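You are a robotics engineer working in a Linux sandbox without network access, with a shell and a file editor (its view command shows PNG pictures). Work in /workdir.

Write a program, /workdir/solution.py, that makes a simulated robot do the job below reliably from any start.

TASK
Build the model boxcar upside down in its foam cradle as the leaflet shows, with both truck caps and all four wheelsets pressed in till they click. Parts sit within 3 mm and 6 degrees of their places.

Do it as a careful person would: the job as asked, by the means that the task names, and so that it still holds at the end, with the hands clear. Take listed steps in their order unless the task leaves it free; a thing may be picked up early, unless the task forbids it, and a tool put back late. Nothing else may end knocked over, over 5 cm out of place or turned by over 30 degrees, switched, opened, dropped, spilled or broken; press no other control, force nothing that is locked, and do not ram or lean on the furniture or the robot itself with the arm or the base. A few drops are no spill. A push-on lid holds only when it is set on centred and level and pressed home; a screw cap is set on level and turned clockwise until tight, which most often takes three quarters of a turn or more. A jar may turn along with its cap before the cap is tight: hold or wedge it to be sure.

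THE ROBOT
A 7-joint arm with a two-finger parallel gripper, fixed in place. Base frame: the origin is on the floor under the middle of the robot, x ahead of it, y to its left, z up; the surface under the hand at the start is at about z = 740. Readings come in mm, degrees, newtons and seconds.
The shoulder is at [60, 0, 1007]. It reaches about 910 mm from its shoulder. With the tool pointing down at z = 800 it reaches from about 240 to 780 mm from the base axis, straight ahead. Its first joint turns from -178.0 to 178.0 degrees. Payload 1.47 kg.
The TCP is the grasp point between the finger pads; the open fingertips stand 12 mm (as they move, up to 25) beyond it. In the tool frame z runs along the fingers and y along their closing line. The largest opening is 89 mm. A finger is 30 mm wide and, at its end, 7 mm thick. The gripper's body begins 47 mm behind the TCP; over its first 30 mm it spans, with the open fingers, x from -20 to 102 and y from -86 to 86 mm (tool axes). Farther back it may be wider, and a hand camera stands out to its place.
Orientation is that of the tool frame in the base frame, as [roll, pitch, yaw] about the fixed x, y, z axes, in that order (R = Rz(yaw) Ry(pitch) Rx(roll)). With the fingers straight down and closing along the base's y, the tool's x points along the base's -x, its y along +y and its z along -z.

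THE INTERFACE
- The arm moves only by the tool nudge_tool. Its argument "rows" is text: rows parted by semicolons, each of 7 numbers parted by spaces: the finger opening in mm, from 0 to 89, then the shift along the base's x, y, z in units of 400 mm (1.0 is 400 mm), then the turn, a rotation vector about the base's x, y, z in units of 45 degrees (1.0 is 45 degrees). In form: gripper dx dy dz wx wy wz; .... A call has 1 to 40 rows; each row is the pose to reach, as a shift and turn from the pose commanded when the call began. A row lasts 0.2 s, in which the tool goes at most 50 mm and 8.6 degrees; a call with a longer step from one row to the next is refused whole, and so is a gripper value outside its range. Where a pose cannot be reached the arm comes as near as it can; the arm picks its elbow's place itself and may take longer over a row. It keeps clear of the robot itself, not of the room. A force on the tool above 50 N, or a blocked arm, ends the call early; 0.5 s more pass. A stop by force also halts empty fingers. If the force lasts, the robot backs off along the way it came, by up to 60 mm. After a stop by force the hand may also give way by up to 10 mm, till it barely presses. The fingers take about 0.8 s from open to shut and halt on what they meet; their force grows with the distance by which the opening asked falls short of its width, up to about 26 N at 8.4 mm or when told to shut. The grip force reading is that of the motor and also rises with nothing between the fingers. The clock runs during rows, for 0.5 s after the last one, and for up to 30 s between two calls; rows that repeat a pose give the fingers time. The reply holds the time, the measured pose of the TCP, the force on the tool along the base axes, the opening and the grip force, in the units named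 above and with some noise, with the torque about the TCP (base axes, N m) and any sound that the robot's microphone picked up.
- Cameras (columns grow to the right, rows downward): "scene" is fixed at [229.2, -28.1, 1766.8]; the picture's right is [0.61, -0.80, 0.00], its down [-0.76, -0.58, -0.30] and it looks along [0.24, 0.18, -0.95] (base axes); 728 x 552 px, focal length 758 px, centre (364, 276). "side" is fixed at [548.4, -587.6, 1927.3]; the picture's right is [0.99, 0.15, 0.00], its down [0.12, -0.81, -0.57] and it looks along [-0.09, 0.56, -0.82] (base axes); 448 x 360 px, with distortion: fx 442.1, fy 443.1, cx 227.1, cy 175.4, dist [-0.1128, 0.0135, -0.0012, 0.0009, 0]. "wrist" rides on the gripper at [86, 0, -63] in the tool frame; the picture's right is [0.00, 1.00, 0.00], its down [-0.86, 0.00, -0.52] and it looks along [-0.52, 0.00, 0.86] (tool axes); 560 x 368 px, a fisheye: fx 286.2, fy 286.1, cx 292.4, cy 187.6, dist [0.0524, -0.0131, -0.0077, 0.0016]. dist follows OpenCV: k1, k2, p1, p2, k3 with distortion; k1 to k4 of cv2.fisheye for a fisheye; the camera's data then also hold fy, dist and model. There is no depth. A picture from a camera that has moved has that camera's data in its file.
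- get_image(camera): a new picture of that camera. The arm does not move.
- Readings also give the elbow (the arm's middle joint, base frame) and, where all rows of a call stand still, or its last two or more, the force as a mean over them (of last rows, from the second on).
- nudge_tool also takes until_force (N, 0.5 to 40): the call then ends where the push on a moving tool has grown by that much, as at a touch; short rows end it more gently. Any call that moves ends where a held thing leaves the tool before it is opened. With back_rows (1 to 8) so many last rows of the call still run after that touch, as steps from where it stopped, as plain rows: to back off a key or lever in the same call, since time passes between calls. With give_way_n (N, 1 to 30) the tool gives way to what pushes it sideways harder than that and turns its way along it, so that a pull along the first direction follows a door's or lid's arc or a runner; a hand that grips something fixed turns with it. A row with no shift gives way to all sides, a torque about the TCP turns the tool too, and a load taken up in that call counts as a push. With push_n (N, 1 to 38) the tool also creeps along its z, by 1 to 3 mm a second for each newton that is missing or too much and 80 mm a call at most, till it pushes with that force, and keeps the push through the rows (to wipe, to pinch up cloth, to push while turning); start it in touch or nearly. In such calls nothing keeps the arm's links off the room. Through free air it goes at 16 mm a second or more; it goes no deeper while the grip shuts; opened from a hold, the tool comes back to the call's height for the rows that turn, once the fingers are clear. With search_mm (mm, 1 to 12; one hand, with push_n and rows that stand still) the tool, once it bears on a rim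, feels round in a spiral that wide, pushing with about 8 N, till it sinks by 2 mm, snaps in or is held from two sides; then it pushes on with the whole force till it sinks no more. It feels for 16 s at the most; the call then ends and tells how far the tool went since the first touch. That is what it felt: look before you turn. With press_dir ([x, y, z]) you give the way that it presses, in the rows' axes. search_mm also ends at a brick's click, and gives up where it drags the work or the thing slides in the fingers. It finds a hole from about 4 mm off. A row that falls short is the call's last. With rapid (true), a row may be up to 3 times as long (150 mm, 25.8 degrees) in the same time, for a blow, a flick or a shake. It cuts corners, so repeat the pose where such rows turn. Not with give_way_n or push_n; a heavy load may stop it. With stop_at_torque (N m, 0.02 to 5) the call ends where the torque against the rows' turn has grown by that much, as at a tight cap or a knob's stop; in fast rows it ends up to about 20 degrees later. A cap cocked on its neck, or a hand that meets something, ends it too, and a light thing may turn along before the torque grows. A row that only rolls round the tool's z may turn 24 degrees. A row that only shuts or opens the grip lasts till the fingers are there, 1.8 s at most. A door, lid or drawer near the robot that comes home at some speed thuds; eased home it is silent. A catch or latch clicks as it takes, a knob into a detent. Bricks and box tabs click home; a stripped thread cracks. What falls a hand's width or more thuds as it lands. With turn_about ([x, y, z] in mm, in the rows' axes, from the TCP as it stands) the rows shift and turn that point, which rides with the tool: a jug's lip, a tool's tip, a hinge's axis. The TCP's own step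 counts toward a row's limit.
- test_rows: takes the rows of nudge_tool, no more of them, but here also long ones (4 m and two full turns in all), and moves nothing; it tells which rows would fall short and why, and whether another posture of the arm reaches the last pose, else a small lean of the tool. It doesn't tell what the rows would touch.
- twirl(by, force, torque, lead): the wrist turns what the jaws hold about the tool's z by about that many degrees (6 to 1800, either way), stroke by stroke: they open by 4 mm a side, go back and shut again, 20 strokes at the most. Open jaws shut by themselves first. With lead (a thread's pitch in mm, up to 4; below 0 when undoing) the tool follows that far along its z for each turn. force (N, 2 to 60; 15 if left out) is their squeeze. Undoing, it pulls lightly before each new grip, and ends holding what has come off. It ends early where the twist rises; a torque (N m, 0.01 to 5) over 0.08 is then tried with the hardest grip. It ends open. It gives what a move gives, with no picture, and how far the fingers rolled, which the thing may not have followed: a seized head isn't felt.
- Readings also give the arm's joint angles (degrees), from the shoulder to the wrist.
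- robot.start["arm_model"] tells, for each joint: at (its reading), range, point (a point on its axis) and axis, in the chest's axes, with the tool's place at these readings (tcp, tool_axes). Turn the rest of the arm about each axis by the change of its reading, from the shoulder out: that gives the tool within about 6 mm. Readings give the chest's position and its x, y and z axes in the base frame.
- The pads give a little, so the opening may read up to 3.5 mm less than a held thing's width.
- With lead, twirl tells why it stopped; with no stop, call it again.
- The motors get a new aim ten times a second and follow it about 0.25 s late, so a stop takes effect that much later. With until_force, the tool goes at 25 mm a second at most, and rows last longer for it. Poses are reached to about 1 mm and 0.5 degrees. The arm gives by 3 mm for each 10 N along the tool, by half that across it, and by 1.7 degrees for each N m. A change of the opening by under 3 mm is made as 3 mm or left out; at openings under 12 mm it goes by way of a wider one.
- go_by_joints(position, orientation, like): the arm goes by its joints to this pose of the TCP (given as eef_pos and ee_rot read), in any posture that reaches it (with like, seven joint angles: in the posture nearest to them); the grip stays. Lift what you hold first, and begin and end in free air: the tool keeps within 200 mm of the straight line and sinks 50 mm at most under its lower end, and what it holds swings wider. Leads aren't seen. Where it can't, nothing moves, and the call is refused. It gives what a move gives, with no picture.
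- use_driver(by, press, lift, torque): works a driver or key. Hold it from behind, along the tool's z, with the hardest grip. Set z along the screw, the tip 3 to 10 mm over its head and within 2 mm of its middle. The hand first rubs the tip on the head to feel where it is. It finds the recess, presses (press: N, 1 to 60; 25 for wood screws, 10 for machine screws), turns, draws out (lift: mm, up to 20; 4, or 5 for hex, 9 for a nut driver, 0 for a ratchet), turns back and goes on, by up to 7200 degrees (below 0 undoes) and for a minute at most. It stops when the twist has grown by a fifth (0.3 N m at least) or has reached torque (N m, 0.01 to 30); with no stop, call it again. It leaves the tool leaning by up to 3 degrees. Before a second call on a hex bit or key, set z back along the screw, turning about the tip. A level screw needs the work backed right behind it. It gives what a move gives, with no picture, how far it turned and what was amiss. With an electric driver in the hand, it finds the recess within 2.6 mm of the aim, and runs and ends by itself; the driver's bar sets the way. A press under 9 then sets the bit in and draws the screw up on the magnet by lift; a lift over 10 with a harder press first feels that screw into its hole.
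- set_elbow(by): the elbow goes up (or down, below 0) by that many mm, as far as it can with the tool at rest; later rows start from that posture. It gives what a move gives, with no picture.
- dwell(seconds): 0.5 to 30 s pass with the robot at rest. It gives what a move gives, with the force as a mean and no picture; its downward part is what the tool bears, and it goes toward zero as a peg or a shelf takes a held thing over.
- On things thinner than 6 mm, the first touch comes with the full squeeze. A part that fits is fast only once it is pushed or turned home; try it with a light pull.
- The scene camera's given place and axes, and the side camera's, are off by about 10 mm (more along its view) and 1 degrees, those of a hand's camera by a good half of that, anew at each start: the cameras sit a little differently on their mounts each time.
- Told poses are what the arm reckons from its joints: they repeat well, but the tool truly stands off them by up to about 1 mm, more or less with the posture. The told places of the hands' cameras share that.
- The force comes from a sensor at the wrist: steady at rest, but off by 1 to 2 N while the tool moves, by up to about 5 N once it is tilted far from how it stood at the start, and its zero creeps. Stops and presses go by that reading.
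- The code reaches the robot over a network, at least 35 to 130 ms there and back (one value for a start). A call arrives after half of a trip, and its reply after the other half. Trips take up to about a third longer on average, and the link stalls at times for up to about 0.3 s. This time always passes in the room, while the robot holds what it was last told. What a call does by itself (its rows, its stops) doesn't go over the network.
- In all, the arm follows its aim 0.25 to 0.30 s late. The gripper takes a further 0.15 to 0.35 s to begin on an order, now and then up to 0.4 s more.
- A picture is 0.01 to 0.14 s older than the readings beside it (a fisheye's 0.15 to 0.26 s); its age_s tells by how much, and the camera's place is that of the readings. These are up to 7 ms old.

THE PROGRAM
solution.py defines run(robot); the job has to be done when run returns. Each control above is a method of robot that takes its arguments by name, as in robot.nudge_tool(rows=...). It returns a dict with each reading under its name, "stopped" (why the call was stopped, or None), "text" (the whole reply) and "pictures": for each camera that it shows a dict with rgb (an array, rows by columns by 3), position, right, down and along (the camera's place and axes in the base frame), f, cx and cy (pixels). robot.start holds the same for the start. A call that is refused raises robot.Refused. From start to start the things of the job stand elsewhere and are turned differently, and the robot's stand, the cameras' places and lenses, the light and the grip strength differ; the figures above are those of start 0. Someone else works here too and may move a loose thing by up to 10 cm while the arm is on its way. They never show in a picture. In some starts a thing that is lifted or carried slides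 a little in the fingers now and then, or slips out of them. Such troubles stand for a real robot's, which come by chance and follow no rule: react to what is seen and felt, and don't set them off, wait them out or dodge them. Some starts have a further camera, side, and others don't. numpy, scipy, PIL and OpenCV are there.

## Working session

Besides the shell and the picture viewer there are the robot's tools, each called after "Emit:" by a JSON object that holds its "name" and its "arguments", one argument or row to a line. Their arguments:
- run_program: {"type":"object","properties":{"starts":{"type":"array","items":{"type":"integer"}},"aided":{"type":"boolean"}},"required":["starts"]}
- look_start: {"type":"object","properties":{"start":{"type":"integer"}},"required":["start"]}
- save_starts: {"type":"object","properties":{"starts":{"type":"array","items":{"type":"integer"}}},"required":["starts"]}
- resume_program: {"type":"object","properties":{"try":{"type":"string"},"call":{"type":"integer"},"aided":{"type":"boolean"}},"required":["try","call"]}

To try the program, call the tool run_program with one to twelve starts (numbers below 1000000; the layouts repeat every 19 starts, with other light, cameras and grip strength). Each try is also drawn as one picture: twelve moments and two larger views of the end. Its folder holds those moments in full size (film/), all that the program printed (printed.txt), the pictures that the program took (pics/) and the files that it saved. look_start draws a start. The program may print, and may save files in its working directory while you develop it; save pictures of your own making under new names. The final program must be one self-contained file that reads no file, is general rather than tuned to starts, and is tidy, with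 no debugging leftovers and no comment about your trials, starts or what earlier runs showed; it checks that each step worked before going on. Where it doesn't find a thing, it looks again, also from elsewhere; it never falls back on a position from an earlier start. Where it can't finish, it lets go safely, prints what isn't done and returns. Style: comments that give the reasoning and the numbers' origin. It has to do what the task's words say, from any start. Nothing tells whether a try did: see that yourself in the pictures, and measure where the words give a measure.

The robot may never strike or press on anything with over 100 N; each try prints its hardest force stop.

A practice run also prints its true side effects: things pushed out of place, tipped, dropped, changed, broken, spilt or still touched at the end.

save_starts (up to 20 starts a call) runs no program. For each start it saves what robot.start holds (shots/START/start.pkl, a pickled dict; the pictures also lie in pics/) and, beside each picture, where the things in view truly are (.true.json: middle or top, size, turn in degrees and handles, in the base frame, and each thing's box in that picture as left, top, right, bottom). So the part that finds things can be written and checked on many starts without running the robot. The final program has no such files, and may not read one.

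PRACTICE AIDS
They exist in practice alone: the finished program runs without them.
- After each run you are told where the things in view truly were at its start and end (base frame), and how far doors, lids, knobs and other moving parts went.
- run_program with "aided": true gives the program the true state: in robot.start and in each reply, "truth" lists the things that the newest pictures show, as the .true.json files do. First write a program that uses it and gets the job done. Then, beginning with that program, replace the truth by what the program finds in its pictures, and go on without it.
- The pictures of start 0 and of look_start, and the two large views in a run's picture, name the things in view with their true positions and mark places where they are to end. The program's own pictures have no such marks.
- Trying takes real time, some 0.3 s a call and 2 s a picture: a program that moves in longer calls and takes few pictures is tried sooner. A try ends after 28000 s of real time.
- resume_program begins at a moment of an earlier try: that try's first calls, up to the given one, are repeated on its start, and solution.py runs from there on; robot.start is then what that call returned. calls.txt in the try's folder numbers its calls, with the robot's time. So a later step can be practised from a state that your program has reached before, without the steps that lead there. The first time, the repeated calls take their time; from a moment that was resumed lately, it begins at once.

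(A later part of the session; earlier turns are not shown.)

```bash
cd /workdir; cat src/h_find.py; cat src/i_grasp.py
```

```text
# ---------------------------------------------------------------- finding things

def ramp(values, low, high):
    return np.clip((values - low) / (high - low), 0, 1)


def grid_of(xs, ys):
    return np.dstack(np.broadcast_arrays(xs[None, :], ys[:, None], 0.0))


def plan_view(view, image, points):
    """A picture's values at a grid of points, and which of them the picture shows."""
    local = apply(inv(view.camera()), points)
    uv = view.project(local).astype(np.float32)
    shown = view.framed(uv) & (unit(local)[..., 2] > 0.4)
    return cv2.remap(image, uv, None, cv2.INTER_LINEAR), shown


def redness(view):
    """0 on the table, the cradle and paper, 1 on the body's paint, whatever the colour cast."""
    r, g = view.rgb[..., 0] + 10, view.rgb[..., 1] + 10
    excess = (r - g) / (r + g)
    return ramp(excess - np.median(excess), 0.08, 0.25).astype(np.float32)


def red_oblong(views, height):
    """Where the views agree best on a red patch of the body's size at this height: (pose, score)."""
    xs, ys, step = np.arange(-300, 900, 4.0), np.arange(-900, 900, 4.0), 4.0
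    points = grid_of(xs, ys) + height * UP
    red = sum(np.multiply(*plan_view(view, redness(view), points)) for view in views)
    around = grid_of(*[np.arange(-38, 39) * step] * 2)
    best = (None, -np.inf)
    for yaw in range(-90, 90, 5):
        x, y, _ = np.moveaxis(abs(around @ spin("z", yaw)), -1, 0)
        inside = (x < 114) & (y < 28)
        rim = (x < 134) & (y < 48) & ~inside
        scores = cv2.filter2D(red, -1, inside / inside.sum() - rim / rim.sum(), borderType=cv2.BORDER_CONSTANT)
        if scores.max() > best[1]:
            best = (pose(points.reshape(-1, 3)[scores.argmax()], spin("z", yaw)), scores.max())
    return best


def body_in(view, near):
    """The body's pose as this one view has it, or None. It is first fitted to the red alone."""
    T, score = red_oblong([view], near[2, 3])
    if score < 0.4 or norm(T[:3, 3] - near[:3, 3]) > 90:
        return None
    T = T @ flat(yaw=180 * round(wrap(yaw_of(near) - yaw_of(T)) / 180))
    guess = Guess(T, [30, 30, 12, 0.6, 0.6, 10])
    in_red = copy.copy(view)
    in_red.tones = 60 * redness(view)[..., None]
    fit([Sighting(in_red, BODY, guess)], [guess], (24, 16, 10, 6, 4))
    sighting = Sighting(view, BODY, guess)
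    fit([sighting], [guess], (3, 2, 1.5))
    return guess.T if sighting.agreement() > 0.5 else None


def calibrate(found, mount, near):
    """Fits the camera's mount and the body's pose, at its height, to (view, body in the camera's frame)s."""
    body = Guess(near, [30, 30, 0.001, 0.001, 0.001, 10])
    for view, seen in found:
        # Each view starts where it matches. Its slack is then drawn in to what the arm may be off by.
        view.slack = Guess(np.eye(4), [0.4, 0.4, 0.4, 0.05, 0.05, 0.05])
        view.slack.T = inv(view.tool) @ body.T @ inv(seen) @ inv(mount.T)
    sightings = [Sighting(view, BODY, body) for view, _ in found]
    fit(sightings, [body, mount] + [view.slack for view, _ in found], (2, 2, 2, 1.5, 1.5))
    return body.T, min(s.agreement() for s in sightings)


def hidden(points, eye, blocks):
    """Which points have one of the blocks between themselves and the eye."""
    result = np.zeros(points.shape[:-1], bool)
    for middle, *halves in blocks:
        to_block = np.linalg.inv(halves).astype(np.float32)
        start = (eye - middle).astype(np.float32) @ to_block
        run = (points - eye).astype(np.float32) @ to_block + 1e-9
        t0, t1 = (-1 - start) / run, (1 - start) / run
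        result |= np.maximum(np.minimum(t0, t1).max(-1), 0) < np.minimum(np.maximum(t0, t1).min(-1), 1)
    return result


def fingers_in(view):
    return placed(view.tool, [bounds(s) for s in finger_screen(round(view.opening)).blanks])


def line_score(view, points, along):
    """How well each point lies on an edge of the picture that runs in its direction: 0 to 1."""
    tensor, shown = plan_view(view, view.tensor, points)
    normals = unit(view.pixels(points + along) - view.pixels(points))[..., ::-1] * [1, -1]
    return shown * sharpness(tensor, normals, 2) ** 6


SWELL = np.array([[1.0], [1.015], [1.07], [1.05]])  # takes in the cradle's dark rim


def find_leaflet(views, bench):
    """The leaflet's foot, and whether it has no rival. At each of its lower corners three straight edges meet."""
    corners, merits, cradle = [], [], placed(bench.frame, CRADLE * SWELL)
    for side in SIDES:
        spots = grid_of(side * np.arange(60, 360, 2.0), np.arange(42, 130, 2.0)).reshape(-1, 3)
        scores = 1.0
        for way, length in (((-side, 0, 0), 70), ((0, 1, 0), 110), (LEAFLET_LEAN[:3, 2], 150)):
            points = apply(bench.frame, spots[:, None] + np.outer(np.linspace(4, length, 16), way))
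            scores *= 0.1 + sum(line_score(view, points, bench.frame[:3, :3] @ way)
                                * ~hidden(points + UP, view.camera()[:3, 3], cradle) for view in views).mean(1)
        best = np.argsort(scores)[-500:]
        corners.append(spots[best])
        merits.append(scores[best])
    spans = corners[1][None] - corners[0][:, None]
    pairs = np.outer(*merits) * (abs(norm(spans) - LEAFLET_WIDTH) < 3)
    left, right = np.unravel_index(pairs.argmax(), pairs.shape)
    rival = pairs[norm(corners[0] - corners[0][left]) > 15].max()
    middle, (x, y, _) = (corners[0][left] + corners[1][right]) / 2, spans[left, right]
    return bench.frame @ flat(*middle, np.degrees(np.arctan2(y, x))), pairs.max() > 2 * rival


class Plan:
    """A picture laid flat on the table, as maps of how it differs from the bare table's colour."""

    STEP, HEIGHT = 1.5, 6.0

    def __init__(self, view, bench):
        self.view, self.yaw, eye = view, yaw_of(bench.frame), view.camera()[:3, 3]
        x, y, z = apply(inv(bench.frame), eye)
        xs, ys = (np.arange(max(low - 12, at - 1.3 * z), min(high + 12, at + 1.3 * z), self.STEP)
                  for at, low, high in zip((x, y), TABLE_LOW, TABLE_HIGH))
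        self.points = apply(bench.frame, grid_of(xs, ys) + self.HEIGHT * UP)
        logs, shown = plan_view(view, np.log(cv2.GaussianBlur(view.rgb, (0, 0), 0.7) + 6), self.points)
        shown &= unit(eye - self.points)[..., 2] > 0.6
        shown[shown] = ~hidden(self.points[shown], eye, fingers_in(view))
        self.framed = shown.copy()
        fixed = np.vstack([placed(bench.frame, np.vstack([CRADLE * SWELL, FURNITURE])), bench.leaflet_blocks()])
        shown[shown] = ~hidden(self.points[shown], eye, fixed)
        self.shown, self.open = shown, shown.copy()
        # The table's edge and the cradle's rim are dark lines like an axle, so no part is sought on them.
        self.inner = bench.over_table(self.points, 6) & (abs(apply(inv(bench.frame), self.points)[..., :2]) > (132, 47)).any(-1)
        r, g, b = np.moveaxis(logs, -1, 0)
        tints = np.dstack([g, r - g, b - (r + g) / 2])
        # The table's own colour: first its median, then a local mean over what is near that median.
        table = shown & bench.over_table(self.points, 3)
        usual = np.median(tints[table], axis=0) if table.any() else np.zeros(3)
        bare = (table & (abs(tints - usual) < (0.8, 0.05, 0.06)).all(-1)).astype(np.float32)[..., None]
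        sums = cv2.GaussianBlur(np.dstack([tints * bare, bare]), (0, 0), 8)
        self.tints = tints - (sums[..., :3] + 0.01 * usual) / (sums[..., 3:] + 0.01)
        light, red, blue = np.moveaxis(self.tints, -1, 0)
        grey, dark = ramp(blue, 0.05, 0.12), ramp(-light, 0.2, 0.7)
        self.maps = {UNDERFRAME: grey * dark, TRUCK: grey * ramp(-light, 0.1, 0.4),
                     WEIGHT: ramp(blue, 0.03, 0.09) * ramp(light, -0.9, -0.5), CAP: ramp(blue, 0.02, 0.08) * ramp(light, -0.25, 0.05),
                     COUPLER: ramp(red, 0.17, 0.3) * ramp(-light, 0.1, 0.3), WHEELSET: dark * ramp(-red, -0.25, -0.15),
                     HOLDER: ramp(-blue, 0.08, 0.15) * ramp(light, -0.6, -0.3)}

    def shows(self, points, steepness):
        """Which spots of the table are in the picture, seen from at least so steeply above (a sine)."""
        corner = self.points[0, 0]
        j, i, _ = np.moveaxis(np.round((points - corner) @ spin("z", self.yaw) / self.STEP).astype(int), -1, 0)
        inside = (i >= 0) & (i < self.shown.shape[0]) & (j >= 0) & (j < self.shown.shape[1])
        steep = unit(self.view.camera()[:3, 3] - points)[..., 2] > steepness
        return inside & steep & self.shown[i * inside, j * inside]

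    def worth(self, thing):
        """How far this picture is to be trusted on a thing: all of it in view, from above and near."""
        ray = self.view.camera()[:3, 3] - thing.middle()
        whole = self.shows(apply(thing.T, thing.kind.shape.corners), 0).mean()
        return whole * unit(ray)[2] ** 0.5 * (200 / max(norm(ray), 200)) ** 0.3

    def strike_out(self, thing):
        """Takes a thing that has been recognised out of the maps."""
        blocks, eye = thing.blocks(), self.view.camera()[:3, 3]
        blocks[:, 1:] += 2 * unit(blocks[:, 1:])
        near = norm(self.points - thing.middle()) < norm(thing.kind.high - thing.kind.low)
        self.open[near] &= ~hidden(2 * self.points[near] - eye, eye, blocks)  # sight lines run on to the table

    def seeds(self, kind):
        """Poses where the kind's outline from above matches its map best, with scores up to 1."""
        values = (self.maps[kind] * self.open).astype(np.float32)
        yaws = np.arange(0, kind.period or 1, 4 if kind in (UNDERFRAME, HOLDER) else 10)
        scores = np.array([cv2.filter2D(values, -1, stencil(kind, yaw), borderType=cv2.BORDER_CONSTANT)
                           for yaw in yaws])
        best = scores.max(0) * self.inner
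        for _ in range(2 * kind.count + 2):
            at = np.unravel_index(best.argmax(), best.shape)
            if best[at] < 0.25:
                return
            yaw = self.yaw + yaws[scores[:, at[0], at[1]].argmax()]
            yield flat(*self.points[at] - self.HEIGHT * UP, yaw) @ flat(-kind.middle[0], 0, -kind.low[2]), best[at]
            best[norm(self.points - self.points[at]) < 14] = 0


@functools.lru_cache(None)
def stencil(kind, yaw):
    """Weights that add up what lies within a part's outline from above and take off its rim."""
    reach = int(norm((kind.high - kind.middle)[:2]) / Plan.STEP) + 5
    points = grid_of(*[np.arange(-reach, reach + 1) * Plan.STEP] * 2) @ spin("z", yaw) + kind.middle - 50 * UP
    # A wheelset's bright wheels may be of any shade, so only its axle counts.
    solids = kind.shape.solids
    inside, whole = (np.any([s.hides(points.reshape(-1, 3), 1e5 * UP) for s in some], axis=0).reshape(points.shape[:2])
                     for some in (solids[:1] if kind is WHEELSET else solids, solids))
    near, far = (cv2.dilate(mask.astype(np.uint8), cv2.getStructuringElement(cv2.MORPH_ELLIPSE, (n, n))) > 0
                 for mask, n in ((whole, 3), (inside, 9)))
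    rim = far & ~near
    return (inside / inside.sum() - rim / rim.sum()).astype(np.float32)


@functools.lru_cache(None)
def moves_within(x, y, turn):
    return [flat(dx, dy, 0, yaw) for dx in np.arange(-x, x + 1) for dy in np.arange(-y, y + 1)
            for yaw in np.unique(np.linspace(-turn, turn, 5))]


def settle(view, kind, T, level):
    """Fits a part that lies on the table, from about this pose: (pose, agreement of its outline)."""
    # A wheelset may lie with one wheel up on its wooden holder.
    spread = [4, 4, 1.5, 5, 0.01, 10] if kind is WHEELSET else [4, 4, 0.3, 0.01, 0.01, 10]
    sighting, size = Sighting(view, kind.shape, Guess(T, spread)), kind.high - kind.low
    sighting.hunt(moves_within(max(7, size[0] // 14), 6, min(kind.period, 360 / norm(size) * 1.2)))
    # One picture tells the distance only roughly, but the part can't be lower than the table lets it.
    T = sighting.guess.T
    ray = (view.camera() - T)[:3, 3]
    return shifted(T, ray / ray[2] * max(0.0, level - kind.low[2] - T[2, 3])), sighting.agreement()


def fit_in_hand(view, kind, planned):
    """The sighting of a held part. The pads set its middle, roll and heading; along them it may have slid."""
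    small, reach = kind in (CAP, WHEELSET), max(8, kind.high[0] // 4)
    guess = Guess(planned, [4, 0.4, 0.3 if small else 1, 0.3, 0.3 if small else 1, 2 if kind is COUPLER else 0.3])
    sighting = Sighting(view, kind.shape, guess, held=True)
    sighting.hunt([flat(x, 0, -z) for x in np.arange(-reach, reach + 0.1, 0.5) for z in range(0, 1 if small else 9, 2)], 4)
    # The picture doesn't tell how far away a small part is. A grasp is right to within 2 mm along
    # the pads, so a part that seems further off than that has slid up or down instead.
    along = (inv(planned) @ guess.T)[0, 3]
    if small and abs(along) > 2.5:
        eye = apply(inv(guess.T), view.mount.T[:3, 3])
        guess.T = guess.prior = guess.T @ pose(eye * -along / eye[0])
    return sighting


def spot(plan, bench):
    """The loose things that one picture shows."""
    view, things = plan.view, []
    for kind in KINDS:
        for T, match in plan.seeds(kind):
            # A coupler's two ends look much alike from afar.
            ends = [T, T @ flat(2 * kind.middle[0], yaw=180)] if kind is COUPLER else [T]
            T, agreement = max((settle(view, kind, end, bench.level) for end in ends), key=lambda result: result[1])
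            thing = Thing(kind, T, agreement * min(1.0, match / 0.6))
            if thing.score > 0.45 and bench.over_table(thing.middle(), -5):
                sure = thing.score > 0.65
                thing.score *= plan.worth(thing)
                if sure and kind is not HOLDER:
                    plan.strike_out(thing)
                if thing.score > 0.25:
                    things.append(thing)
    return things


def notice(view, bench):
    """Brings what is known of the loose things up to date with a picture."""
    plan = Plan(view, bench)
    new = spot(plan, bench)
    bench.unseen[plan.shows(bench.cells, 0.75)] = 0
    old = [t for t in bench.things if not (t.fitted or t.askew)]
    for thing in old[:]:
        twins = [t for t in new if t.kind is thing.kind and norm(t.middle() - thing.middle()) < 12]
        twin = max(twins, key=lambda t: t.score, default=None)
        if twin:
            new.remove(twin)
            if twin.score > 0.8 * thing.score:
                thing.T, thing.score = twin.T, twin.score
        elif plan.shows(apply(thing.T, thing.kind.shape.corners), 0.75).all():
            if settle(view, thing.kind, thing.T, bench.level)[1] < 0.6 or thing.score < 0.5:
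                old.remove(thing)
    kept = [t for t in bench.things if t.askew]
    for thing in sorted(old + new, key=lambda t: (-t.score * t.kind.bulk() ** 0.15)):
        if not any(thing.overlaps(other) for other in kept):
            kept.append(thing)
    bench.things = [t for t in bench.things if t.fitted] + kept
    return plan


# ---------------------------------------------------------------- choosing a grasp

HOVER = 45.0  # the last picture of a part is taken from this far back along the fingers


class Grasp:
    """A way to take a part that stands upright: the tool's pose in the part's frame, with the jaws shut on it.

    The tilt, about the closing line, gains reach and keeps the wrist from walls. The slide runs
    along the pads. With a skew, the pads meet the part at an angle. A part is fitted only from a
    square and upright grasp; the others serve to bring it to where there is room for that.
    """

    def __init__(self, kind, grip, turn, tilt, slide, skew):
        self.kind, self.grip, self.width, self.skew = kind, grip, grip.width, skew
        self.dev = (grip.width, turn, tilt, slide, skew)
        axes, tip_to_tcp = downward(turn + skew) @ spin("y", tilt), flat(z=-tip_length(grip.width))
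        first = grip is kind.grips[0]
        self.rolls = first and kind is WHEELSET  # a tilt about the axle leaves the hold as it is
        self.fits = first and not skew and abs(slide) < 10 and (self.rolls or not tilt)
        if self.rolls:
            in_tips = flat(slide, 0, -grip.point[2]) @ tip_to_tcp
            self.in_part = pose(turn=axes) @ in_tips
            self.in_hand = inv(pose(turn=downward(turn)) @ in_tips)
            self.depth = grip.top - grip.point[2]
        else:
            # The lower corner of a tilted fingertip, 15 mm from its middle, has to stay off the floor.
            t = np.radians(tilt)
            height = max(grip.point[2], grip.floor + 15 * abs(np.sin(t)))
            self.in_part = flat(*grip.point[:2], height, turn + skew) @ flat(slide, yaw=-turn - skew)
            self.in_part = self.in_part @ pose(turn=axes) @ tip_to_tcp
            self.in_hand = inv(self.in_part) @ flat(yaw=turn * (kind is CAP))  # x runs along the pads
            self.depth = grip.top - height + slide * np.tan(t) if abs(slide) < 15 * np.cos(t) - 1.5 else 0
        self.thin = self.depth < 4.5 and grip.floor < 1 and not self.rolls
        # The pads' edges meet skewed faces sooner.
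        s = np.radians(abs(skew))
        self.span = (grip.width + 30 * np.sin(s)) / np.cos(s)
        self.cost = (abs(tilt) * (0.3 if self.rolls else 1) + slide**2 / 6 + 2 * abs(skew)
                     + (0 if self.fits else 100 + 8 * max(0, 5 - self.depth)))

    def __str__(self): return 'w%g turn %d tilt %d slide %d skew %d' % self.dev

    def passes(self):
        """Whether the fingers get past the rest of the part."""
        fingers = placed(self.in_part, finger_blocks(self.span + 6))
        return self.rolls or not self.skew or clearance(fingers, blocks_of(self.kind.shape)) > 1

    def suits(self, tool, obstacles):
        return self.passes

    def tool(self, T):
        """The tool's pose for a part at T. Only a grip on both wheels follows a wheelset's lean."""
        if not self.rolls:
            T = flat(*apply(T, self.grip.point * [1, 1, 0]), yaw_of(T)) @ flat(*self.grip.point * [-1, -1, 0])
        return T @ self.in_part

    def releases(self):
        """Ways to set the part down at the origin: the tool's pose, and the part's once it is let go."""
        lying = flat(*-self.kind.middle[:2], -self.kind.low[2])
        yield lying @ self.in_part, lying


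@functools.lru_cache(None)
def grasps_of(kind):
    tilts, skews = (0, 12, -12, 24, -24, 34, 43, 50), (0,) if kind is CAP else (0, 15, -15, 30, -30, 45, -45)
    ways = list(itertools.product(tilts, (0, 5, -5, 9, -9, 12, -12), skews))
    options = [Grasp(kind, grip, turn, *how) for grip in kind.grips for turn in grip.turns
               for how in (ways[:1] if grip.exact else ways)]
    # Beyond 30 degrees of skew, only a thin wall is sure to swing in line with the pads.
    sound = [grasp for grasp in options if grasp.depth > 2.4 and (abs(grasp.skew) < 45 or grasp.width < 10)]
    return sorted(sound, key=lambda grasp: grasp.cost)


def extent(blocks, directions):
    """How far the blocks reach along each of the directions."""
    along = directions @ np.swapaxes(blocks, 1, 2)
    return (along[..., 0] + abs(along[..., 1:]).sum(-1)).max(0)


class Pinch:
    """A way to take a part that lies askew, so as to set it down more nearly upright. It serves as a grasp."""

    fits = thin = False
    # The hand may let go with any of these tilts and rolls.
    TILTS, ROLLS = np.meshgrid(np.arange(-63.0, 71, 7), np.arange(-42.0, 43, 7))
    AXES = downward(0) @ spin("xy", np.c_[ROLLS.ravel(), TILTS.ravel()])

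    def __init__(self, kind, in_part, width, cost):
        self.kind, self.in_part, self.in_hand, self.width, self.span = kind, in_part, inv(in_part), width, width
        downs = -self.AXES[:, 2]
        self.rests = kind.rest(downs @ self.in_hand[:3, :3])
        # The lowest point of the part, of the opened fingers or of the hand comes down to the table.
        self.heights = np.max([(downs @ apply(self.in_hand, kind.shape.corners).T).max(1),
                               extent(finger_blocks(round(width) + 12), downs) + 1, extent(Posture.HAND, downs) + 8], axis=0)
        falls = self.heights - downs @ apply(self.in_hand, kind.hull[0])
        falls -= (self.rests @ (kind.shape.corners - kind.hull[0]).T).max(1)
        leans = np.degrees(np.arccos(np.clip((-self.rests @ kind.rolls[:, :3, 2].T).max(1), -1, 1)))
        # A way counts as its worst neighbours do, since the part's pose is known to some degrees only.
        near, far = (cv2.dilate(leans.reshape(self.TILTS.shape), np.ones((n, n))) for n in (3, 5))
        self.costs = (near + far / 2 + self.TILTS**2 / 90 + 0.6 * abs(self.ROLLS)).ravel() + 1.5 * falls
        self.cost = cost + self.costs.min()

    def __str__(self): return 'pinch w%.0f %s cost %.0f rel %.0f' % (self.width, self.dev, self.cost, self.costs.min())

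    def suits(self, tool, obstacles):
        """Whether the jaws shut on nothing but the part."""
        return clearance(placed(tool, finger_blocks(round(self.width))), obstacles) > -0.5

    def tool(self, T):
        return T @ self.in_part

    def releases(self):
        for k in np.argsort(self.costs)[[0, 1, 3, 7, 15, 31, 63, 127]]:
            tool = pose(self.heights[k] * UP, self.AXES[k])
            held = tool @ self.in_hand
            corners = apply(held, self.kind.shape.corners)
            fallen = tipping(held[:3, :3] @ self.rests[k], -UP, corners[corners[:, 2].argmin()]) @ held
            middle = apply(fallen, self.kind.middle) * [1, 1, 0]
            yield shifted(tool, -middle), shifted(fallen, -middle - apply(fallen, self.kind.shape.corners)[:, 2].min() * UP)


def bite(points, centre):
    """For a part's points as seen from the fingertips: (width, its middle, cost) of the hold, or None.

    The width has to be the same with the pads 1.5 mm off, and they have to bear on opposite patches.
    """
    inner, outer = (points[(abs(points[:, 0]) < 15 + slack) & (points[:, 2] < slack)] for slack in (-1.5, 1.5))
    if len(inner) < 8 or np.ptp(outer[:, 1]) > min(np.ptp(inner[:, 1]) + 0.5, 75) or outer[:, 2].min() < -55:
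        return None
    across = inner[:, 1]
    patches = inner[across < across.min() + 0.3, ::2], inner[across > across.max() - 0.3, ::2]
    low, high = np.maximum(*(patch.min(0) for patch in patches)), np.minimum(*(patch.max(0) for patch in patches))
    if (high - low).min() < -0.5 or norm(high - low) < 0.8:
        return None
    cost = 3 * max(0, 8 - norm(high - low)) + 4 * max(0, 5 + low[1]) + 0.3 * norm((low + high) / 2 - centre[::2])
    return np.ptp(across), (across.min() + across.max()) / 2, cost


def pinches(thing, level):
    """The pinches across each of a part's axes that is within 40 degrees of level, the best first."""
    kind, T, options = thing.kind, thing.T, []
    lines = T[:3, :3].T
    if kind in (CAP, WHEELSET):
        axis = lines[2 if kind is CAP else 1]
        lines = [axis, *Rotation.from_rotvec(np.outer(range(0, 180, 30), axis), degrees=True).apply(unit(cross(axis, UP + 1e-3)))]
    for line, way, tilt in itertools.product(lines, SIDES, (0, 18, -18, 33, -33, 48, 62)):
        if abs(line[2]) > np.sin(np.radians(40)):
            continue
        along = unit(line * line[2] - UP)
        axes = np.c_[cross(way * line, along), way * line, along] @ spin("y", tilt)
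        points, centre = apply(T, kind.skin) @ axes, apply(T, kind.hull[0]) @ axes
        low, high = points.min(0), points.max(0)
        for x in np.arange(low[0] - 10, high[0] + 10, max(3, (high - low)[0] / 20)):
            strip = points[abs(points[:, 0] - x) < 17]
            for z in strip[:, 2].min() + np.array([3.5, 5, 7, 10, 14, 20]):
                hold = bite(strip - (x, 0, z), centre - (x, 0, z))
                if hold:
                    width, y, cost = hold
                    tips = pose(axes @ (x, y, z), axes)
                    if tips[2, 3] - abs(axes[2, :2]) @ (15, width / 2 + 13) > level + 0.3:
                        cost += tilt**2 / 120 + 40 * abs(line[2])
                        options.append(Pinch(kind, inv(T) @ tips @ flat(z=-tip_length(width)), width, cost))
                        options[-1].dev = 'tilt %d incline %.0f' % (tilt, np.degrees(np.arcsin(line[2])))
    return sorted(options, key=lambda pinch: pinch.cost)


def room_for(tool, opening, obstacles):
    """The least gap around the hand on its way in and up, or -inf where the arm can't do that."""
    way = [tool @ flat(z=-back) for back in (0, HOVER / 2, HOVER)] + [shifted(tool, 30 * UP)]
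    moving = []
    for posture in map(Posture, way):
        if opening > 89 or not posture.sound or abs(posture.wind) > 168:
            return -np.inf
        moving.append(posture.blocks(opening))
    return clearance(np.vstack(moving), obstacles)


def ranked_grasps(thing, bench, wound=0.0, dearest=np.inf, without=()):
    """The few best grasps that have room, as (cost, grasp, opening). The last joint should be near wound."""
    obstacles, options = bench.blocks(without=[thing, *without]), []
    for grasp in pinches(thing, bench.level) if thing.askew else grasps_of(thing.kind):
        if grasp.cost > (options[3][0] if len(options) > 3 else dearest):
            break
        tool = grasp.tool(thing.T)
        for play in (12, 6):
            room = room_for(tool, grasp.span + play, obstacles)
            if room > 0.5 and grasp.suits(tool, obstacles):
                wind = Posture(tool).wind
                cost = (grasp.cost + 8 * max(0, 3.3 - room) + 12 - play
                        + 0.02 * abs(wind - wound) + 2 * max(0, abs(wind) - 145)
                        + 40 * sum(norm(untwist(inv(balk) @ tool)) < 25 for balk in bench.balks))
                options = sorted(options + [(cost, grasp, grasp.span + play)], key=lambda option: option[0])
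            if not -5 < room < 3:
                break
    return options[:4]


def drags(thing, bench):
    """Ways to pull a part to open ground with the shut fingertips on its top: (tool, shift), the best first."""
    kind, obstacles = thing.kind, bench.blocks(without=[thing])
    beside, pulls = obstacles[1:], []  # all but the table
    snug = min(1.0, clearance(thing.blocks(), beside) - 0.5)
    for heading, length in itertools.product(range(0, 360, 15), (30, 50, 75)):
        shift = length * spin("z", heading)[:, 0]
        way = [Thing(kind, shifted(thing.T, t * shift)) for t in np.linspace(0.1, 1, 10)]
        gap = least((clearance(there.blocks(), beside, 70) for there in way), snug)
        if gap is not None and bench.over_table(way[-1].middle(), 25):
            reach = norm((way[-1].middle() - SHOULDER)[:2])
            pulls.append((clearance(way[-1].blocks(), beside, 70) - 0.3 * length - max(0, reach - 620), shift))
    tops = [middle + t * max(halves[:2], key=norm) + halves[2] for middle, *halves in blocks_of(kind.shape)
            for t in (0, -0.7, 0.7) if (middle + halves[2])[2] > kind.high[2] - 0.1]
    if thing.askew:
        tops = [kind.skin[apply(thing.T, kind.skin)[:, 2].argmax()]]
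    # The fingertips, 30 by 14 mm, bear with their middle, near one end, or leaning and with their lowest edge.
    for holds, rolls in ((((0, 0), (12, 14), (-12, -14)), (0,)),
                         (((0, 12), (0, -12), (24, 14), (-24, -14), (34, 14), (48, 14)), (0,)),
                         (((0, 0), (12, 14), (-12, -14), (24, 14), (-24, -14), (40, 14)), (12, -12, 24, -24))):
        tools = (pose(apply(thing.T, top), downward(heading) @ spin("xy", (roll, tilt)))
                 @ flat(slide, -6 * np.sign(roll), -tip_length(0))
                 for roll, (tilt, slide), top, heading in itertools.product(rolls, holds, tops, range(0, 360, 20)))
        tools = [tool for tool in tools if room_for(tool, 0, obstacles) > 2][:40] if pulls else []
        for _, shift in sorted(pulls, key=lambda pull: -pull[0]):
            for tool in tools:
                if least((room_for(shifted(tool, t * shift), 0, obstacles) for t in (1, 0.5)), 2):
                    yield tool, shift
                    break
```

```bash
cd /workdir; cat src/f_arm.py src/g_pilot.py
```

```text
# ---------------------------------------------------------------- the arm

class Trouble(Exception):
    """A step did not work; the text says why."""


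def swing_and_heading(tool):
    """Splits the tool's turn into a heading, followed by a swing (a rotation vector) off the plumb."""
    axis = np.cross(-UP, tool[:3, 2])
    swing = unit(axis) * np.arctan2(norm(axis), -tool[2, 2])
    return swing, yaw_of(Rotation.from_rotvec(-swing).as_matrix() @ tool[:3, :3])


def stride(start, end, step, wound=None):
    """Poses from start (left out) to end, turning the way that keeps the last joint in its range."""
    (swing0, heading0), (swing1, heading1) = swing_and_heading(start), swing_and_heading(end)
    wind0, wind1 = Posture(start).wind, Posture(end).wind
    if wound is not None:
        wind0 = wound + wrap(wind0 - wound)
    # Heading and wind add up to the arm's bearing, which changes by less than half a turn.
    turn = wrap(heading1 + wind1 - heading0 - wind0) + wind0 - wind1
    if abs(wrap(heading1 - heading0)) < 8:
        turn = wrap(heading1 - heading0)
    degrees = abs(turn) + np.degrees(norm(swing1 - swing0))  # a row may turn by 8.6 at most
    count = int(max(1, np.ceil(norm(end[:3, 3] - start[:3, 3]) / step), np.ceil(degrees / 8)))
    return [pose(start[:3, 3] + t * (end - start)[:3, 3],
                 Rotation.from_rotvec(swing0 + t * (swing1 - swing0)).as_matrix() @ downward(heading0 + t * turn))
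            for t in np.arange(1, count + 1) / count]


class Arm:
    """Moves in absolute poses. The robot's rows count from the pose last commanded, the aim."""

    def __init__(self, robot):
        self.robot, self.heard, self.knocks = robot, [], 0
        self.note(robot.start)
        self.aim, self.opening = self.tool, min(89.0, self.width)
        self.told_mount = inv(self.tool) @ told_pose(robot.start["pictures"]["wrist"])
        self.mount = Guess(self.told_mount, [8, 8, 8, 0.6, 0.6, 0.6])

    def note(self, reply):
        self.tool = pose(reply["eef_pos"], Rotation.from_euler("xyz", reply["ee_rot"], degrees=True).as_matrix())
        self.width, self.stopped = reply["width"], reply["stopped"]
        self.wound, self.elbow = reply["joint angles"][6], np.array(reply["elbow"])
        self.force = np.array(reply["contact_force"])
        self.heard += re.findall("snap|click|pop", str(reply.get("heard")))

    def rows(self, poses):
        rows, last = [], np.zeros(3)
        for T in poses:
            turn = Rotation.from_matrix(T[:3, :3] @ self.aim[:3, :3].T).as_rotvec(degrees=True)
            # Past half a turn the rotation vector has to run on, not flip over.
            last = min(turn, turn - 360 * unit(turn), key=lambda vector: norm(vector - last))
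            values = (self.opening, *(T[:3, 3] - self.aim[:3, 3]) / 400, *last / 45)
            rows.append(" ".join(f"{value:.6f}" for value in values))
        return "; ".join(rows)

    def can_follow(self, poses):
        every = len(poses) // 40 + 1
        return "would fall short" not in self.robot.test_rows(rows=self.rows(poses[::-every][::-1]))["text"]

    def follow(self, poses, **options):
        """Runs through the poses, a row each, and tells whether nothing ended that early."""
        for k in range(0, len(poses), 36):
            some = poses[k:k + 36]
            self.note(self.robot.nudge_tool(rows=self.rows(some), **options))
            start, self.aim = self.aim, some[-1]
            miss = untwist(inv(self.aim) @ self.tool)
            if "on the row's line" in str(self.stopped):
                # Such moves are straight, and the aim stays on their line, as far along as the tool got.
                way = unit((self.aim - start)[:3, 3])
                self.aim = shifted(self.aim, way * (way @ (self.tool - self.aim)[:3, 3]))
                return False
            if self.stopped or norm(miss[:3]) > 4 or norm(miss[3:]) > 3:
                self.aim = self.tool
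                if re.search("blocked|passed its limit", str(self.stopped)):
                    self.back_out([start] + some)
                return False
        return True

    def back_out(self, way):
        """After a knock, goes back a little along the way it came, which is known to be free."""
        reached = np.argmin([norm(untwist(inv(T) @ self.tool) * [1, 1, 1, 4, 4, 4]) for T in way])
        rows = []
        for T in way[max(0, reached - 2):max(1, reached)][::-1]:
            rows += stride(rows[-1] if rows else self.aim, T, 15)
        self.note(self.robot.nudge_tool(rows=self.rows(rows)))
        self.aim, self.knocks = self.tool, self.knocks + 1
        if self.knocks == 3:
            raise Trouble("the arm keeps meeting something that it hasn't seen")

    def go(self, goal, step=30, rest=1, **options):
        return self.follow(stride(self.aim, goal, step, self.wound) + [goal] * rest, **options)

    def rise(self, height, step=15):
        return self.go(shifted(self.aim, height * UP), step)

    def feel(self, shift, force, step=1.0):
        """Shifts by this much at most, and tells whether it met that force on the way."""
        self.go(shifted(self.aim, shift), step, rest=0, until_force=force)
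        return bool(self.stopped)

    def push(self, force, **options):
        """Pushes along the fingers with this force. The aim sinks meanwhile, by the arm's give."""
        self.note(self.robot.nudge_tool(rows=self.rows([self.aim] * 4), push_n=force, **options))

    def ease_off(self, height):
        """Rises from a push, and takes the aim afresh from where the arm then is."""
        self.note(self.robot.nudge_tool(rows=self.rows([shifted(self.aim, k * UP) for k in np.linspace(2, height, 8)]
                                                       + [shifted(self.aim, height * UP)] * 2)))
        self.aim = self.tool

    def jaws(self, opening):
        self.opening = float(np.clip(opening, 0, 89))
        return self.follow([self.aim] * 3)

    def look(self):
        picture = self.robot.get_image(camera="wrist")["pictures"]["wrist"]
        return View(picture, told_pose(picture) @ inv(self.told_mount), self.mount, self.width)


# ---------------------------------------------------------------- ways over the bench

class Thing:
    """A part of the kit where it was last seen. It is askew unless it stands upright on the table.

    It is sure once pictures from several sides have told how it lies; not sure (False) once there
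    is reason for doubt; and neither (None) while it has just been seen from above.
    """

    def __init__(self, kind, T, score=1.0, fitted=False):
        self.kind, self.T, self.score, self.fitted = kind, T, score, fitted
        self.askew, self.sure = False, None

    def middle(self):
        return apply(self.T, self.kind.middle)

    def blocks(self):
        return placed(self.T, blocks_of(self.kind.shape))

    def overlaps(self, other):
        """Whether the two can't both be there. Parts may lie on the holder."""
        if (self.kind is HOLDER) != (other.kind is HOLDER):
            return False
        twins = self.kind is other.kind and norm(self.middle() - other.middle()) < 10
        return twins or clearance(self.blocks(), other.blocks()) < -3


class Bench:
    """What is known of the workplace."""

    def __init__(self, body):
        self.set_body(body)
        self.leaflet = None
        self.things = []
        self.balks = []  # the tool's poses for the grasps that came to nothing

    def set_body(self, body):
        # The wall is on the far side from the robot.
        if apply(inv(body), SHOULDER)[1] > 0:
            body = body @ flat(yaw=180)
        self.body, self.frame = body, body @ flat(z=-BODY_HEIGHT)
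        self.level = self.frame[2, 3]
        xs, ys = (np.arange(low + 5, high, 15.0) for low, high in zip(TABLE_LOW, TABLE_HIGH))
        self.cells = apply(self.frame, grid_of(xs, ys))
        self.unseen = np.ones(self.cells.shape[:2])

    def leaflet_blocks(self):
        if self.leaflet is None:  # till it is measured, all the room behind the cradle is its own
            return leaflet_blocks(self.frame @ flat(y=45), spare=120)
        return leaflet_blocks(self.leaflet)

    def fixed_blocks(self):
        return np.vstack([placed(self.frame, np.vstack([[TABLE_TOP], CRADLE, SURROUNDINGS, FURNITURE])), self.leaflet_blocks()])

    def blocks(self, without=()):
        return np.vstack([self.fixed_blocks()] + [t.blocks() for t in self.things if t not in without])

    def loose(self, kind):
        return [thing for thing in self.things if thing.kind is kind and not thing.fitted]

    def forget(self, thing):
        self.things = [other for other in self.things if other is not thing]

    def over_table(self, points, margin=0.0):
        xy = apply(inv(self.frame), points)[..., :2]
        return (xy > TABLE_LOW + margin).all(-1) & (xy < TABLE_HIGH - margin).all(-1)


def least(values, floor):
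    """The least of the values, or None as soon as one is under the floor."""
    result = np.inf
    for value in values:
        if value < floor:
            return None
        result = min(result, value)
    return result


class Pilot:
    """Takes the hand, and what it holds, from place to place without touching anything."""

    # With the TCP 72 mm up, the fingertips and a held part pass over all that lies on the table.
    HEIGHTS = (72, 90, 110, 135, 170, 220)

    def __init__(self, arm, bench):
        self.arm, self.bench = arm, bench
        self.held, self.in_hand = None, None  # the thing, and its pose in the tool's frame

    def gap(self, posture, opening, obstacles):
        moving = posture.blocks(opening)
        if self.held:
            moving = np.vstack([moving, placed(posture.tool @ self.in_hand, blocks_of(self.held.kind.shape))])
        return clearance(moving, obstacles)

    def raised(self, T, height):
        return shifted(T, max(0.0, self.bench.level + height - T[2, 3]) * UP)

    def ways(self, start, goal):
        """Lists of corners, straight over or by way of the bench's front, the best first."""
        def plumb(T):
            """The tool swung upright under the wrist."""
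            return pose((T[:3, 3] - 247 * T[:3, 2]) * [1, 1, 0] + T[2, 3] * UP, downward(swing_and_heading(T)[1]))

        def in_front(T, height, y, upright):
            """Two corners: forward from T, as it is or swinging upright, and from there to the height."""
            x, _, z = apply(inv(self.bench.frame), T[:3, 3])
            return [pose(apply(self.bench.frame, (np.clip(x, -250, 250), y, level)), turned[:3, :3])
                    for level, turned in ((z, plumb(T) if upright else T), (height, plumb(T)))]

        def cost(corners):
            # A part is carried low, so that it has not far to fall.
            places = np.array([T[:3, 3] for T in [start] + corners])
            heights = (places[1:, 2] + places[:-1, 2]) / 2 - self.bench.level
            return norm(np.diff(places, axis=0)) @ (heights - 45 if self.held else np.ones(len(heights)))

        ways = []
        for height in self.HEIGHTS:
            first, last = self.raised(start, height), self.raised(goal, height)
            ways += [[first, last, goal], [first, plumb(first), plumb(last), last, goal]]
            for y, upright in itertools.product((-85, -140), (True, False)):
                leave, enter = in_front(first, height, y, upright), in_front(last, height, y, upright)[::-1]
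                ways += [[first, *between, last, goal] for between in (enter, leave, leave + enter)]
        return sorted(ways, key=cost)

    def route(self, goal, opening):
        """The rows of the best way that is clear and in reach, or None."""
        arm, obstacles = self.arm, self.bench.blocks(without=[self.held])
        start = Posture(arm.aim)
        first, above, last = (self.gap(Posture(T), opening, obstacles)
                              for T in (arm.aim, self.raised(arm.aim, self.HEIGHTS[0]), goal))
        if last < 0:
            return None

        def gap_at(T):
            """A start that seems to be within something is forgiven, but less so with each millimetre from it."""
            posture, forgiven = Posture(T), max(0.0, -first - norm((T - arm.aim)[:3, 3]) / 5)
            return self.gap(posture, opening, obstacles) + forgiven if posture.sound or not start.sound else -np.inf

        tight, refused = min(12.0, max(0.0, min(first, above)) - 1, last - 1), 0
        for corners in self.ways(arm.aim, goal):
            rows = []
            for a, b in zip([arm.aim] + corners, corners):
                if np.allclose(a, b, atol=1e-3):
                    continue
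                wound = None if rows else arm.wound
                # The hand turns only with 12 mm to spare; it enters and leaves a tight spot straight and slowly.
                turns = norm(untwist(inv(a) @ b)[3:]) > 8
                gap = least(map(gap_at, stride(a, b, 10, wound)), 12 if turns else tight)
                if gap is None:
                    break
                rows += stride(a, b, 32 if gap >= 12 else 14, wound) + [b]  # the repeat keeps the corner from being cut
            else:
                if not rows or arm.can_follow(rows):
                    return rows + [goal]
                refused += 1
                if refused == 3:
                    break
        return None

    def travel(self, goal, opening=None):
        """Goes there by a clear way, if there is one, and tells whether it arrived."""
        arm = self.arm
        for _ in range(3):
            self.raise_elbow()
            rows = self.route(goal, arm.width if opening is None else min(opening, arm.width))
            if rows is None:
                return False
            if opening is not None and opening < arm.opening:
                arm.jaws(opening)
            if arm.follow(rows):
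                if opening is not None and opening != arm.opening:
                    arm.jaws(opening)
                return True
            # The robot tells of a lost part up to a call late, which is no reason to stay.
            if self.held or "left the tool" not in str(arm.stopped):
                break
        return False

    def raise_elbow(self):
        """The arm lets its elbow drift sideways, but ways are planned for an elbow that is up."""
        if abs(cross(UP, Posture(self.arm.tool).outward) @ (self.arm.elbow - SHOULDER)) > 45:
            self.arm.note(self.arm.robot.set_elbow(by=100))

    def leave_shelving(self):
        """The hand may start among the shelves, its camera tucked behind their post. It feels its way out."""
        arm, frame = self.arm, self.bench.frame
        for _ in range(16):
            x, y, _ = apply(inv(frame), arm.aim[:3, 3])
            if x > -250:
                return
            away = frame[:3, :3] @ (x - SHELF_POST[0], y - SHELF_POST[1], 0)
            if norm(away) < 160 and away @ arm.aim[:3, 0] < 0:  # the post is within the camera's reach
                way = unit(unit(away) - arm.aim[:3, 0])
            elif y > -150 and x < -320:  # the arm swings round the post
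                way = cross(Posture(arm.aim).outward, UP)
            else:
                way = frame[:3, 0]
            if arm.feel(30 * way, 5, 2):
                arm.go(shifted(arm.aim, 12 * unit(unit(arm.force * [1, 1, 0]) - 0.5 * way)), 4)

    def viewpoints(self, point, distance, heading=None, side=UP):
        """Poses that show this point, best first: from that side, with the camera towards that heading."""
        camera = self.arm.mount.T[:3, 3]
        wish = swing_and_heading(self.arm.aim)[1] if heading is None else heading
        outward = np.cross(unit((point - SHOULDER) * [1, 1, 0]), UP)
        options = []
        for turn, pitch, lean in itertools.product(range(0, 360, 30), (0, 20), (0, 15, 30)):
            axes = Rotation.from_rotvec(lean * outward, degrees=True).as_matrix()
            axes = axes @ downward(wish + turn) @ spin("y", pitch)
            for aside in (0,) if side is UP else (0, -25, 25):
                # The fingers leave the picture free from -6 to 43 degrees off the tool's z.
                sight = axes @ spin("x", aside) @ spin("y", -20) @ UP
                slant = np.degrees(np.arccos(min(1, -sight @ side)))
                cost = slant + 0.3 * lean + abs(wrap(turn)) * (0.05 if heading is None else 0.5)
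                options.append((cost, pose(point - distance * sight - axes @ camera, axes)))
        obstacles = self.bench.blocks(without=[self.held])
        for _, T in sorted(options, key=lambda option: option[0]):
            posture = Posture(T)
            if posture.sound and abs(posture.wind) < 135 and self.gap(posture, 89, obstacles) > 20:
                yield T

    def look_at(self, point, distance, heading=None, side=UP):
        """A picture of this point from about so far away, or None where the hand can't get to see it."""
        for T in itertools.islice(self.viewpoints(point, distance, heading, side), 4):
            if self.travel(T, 89):
                return self.arm.look()
        return None
```

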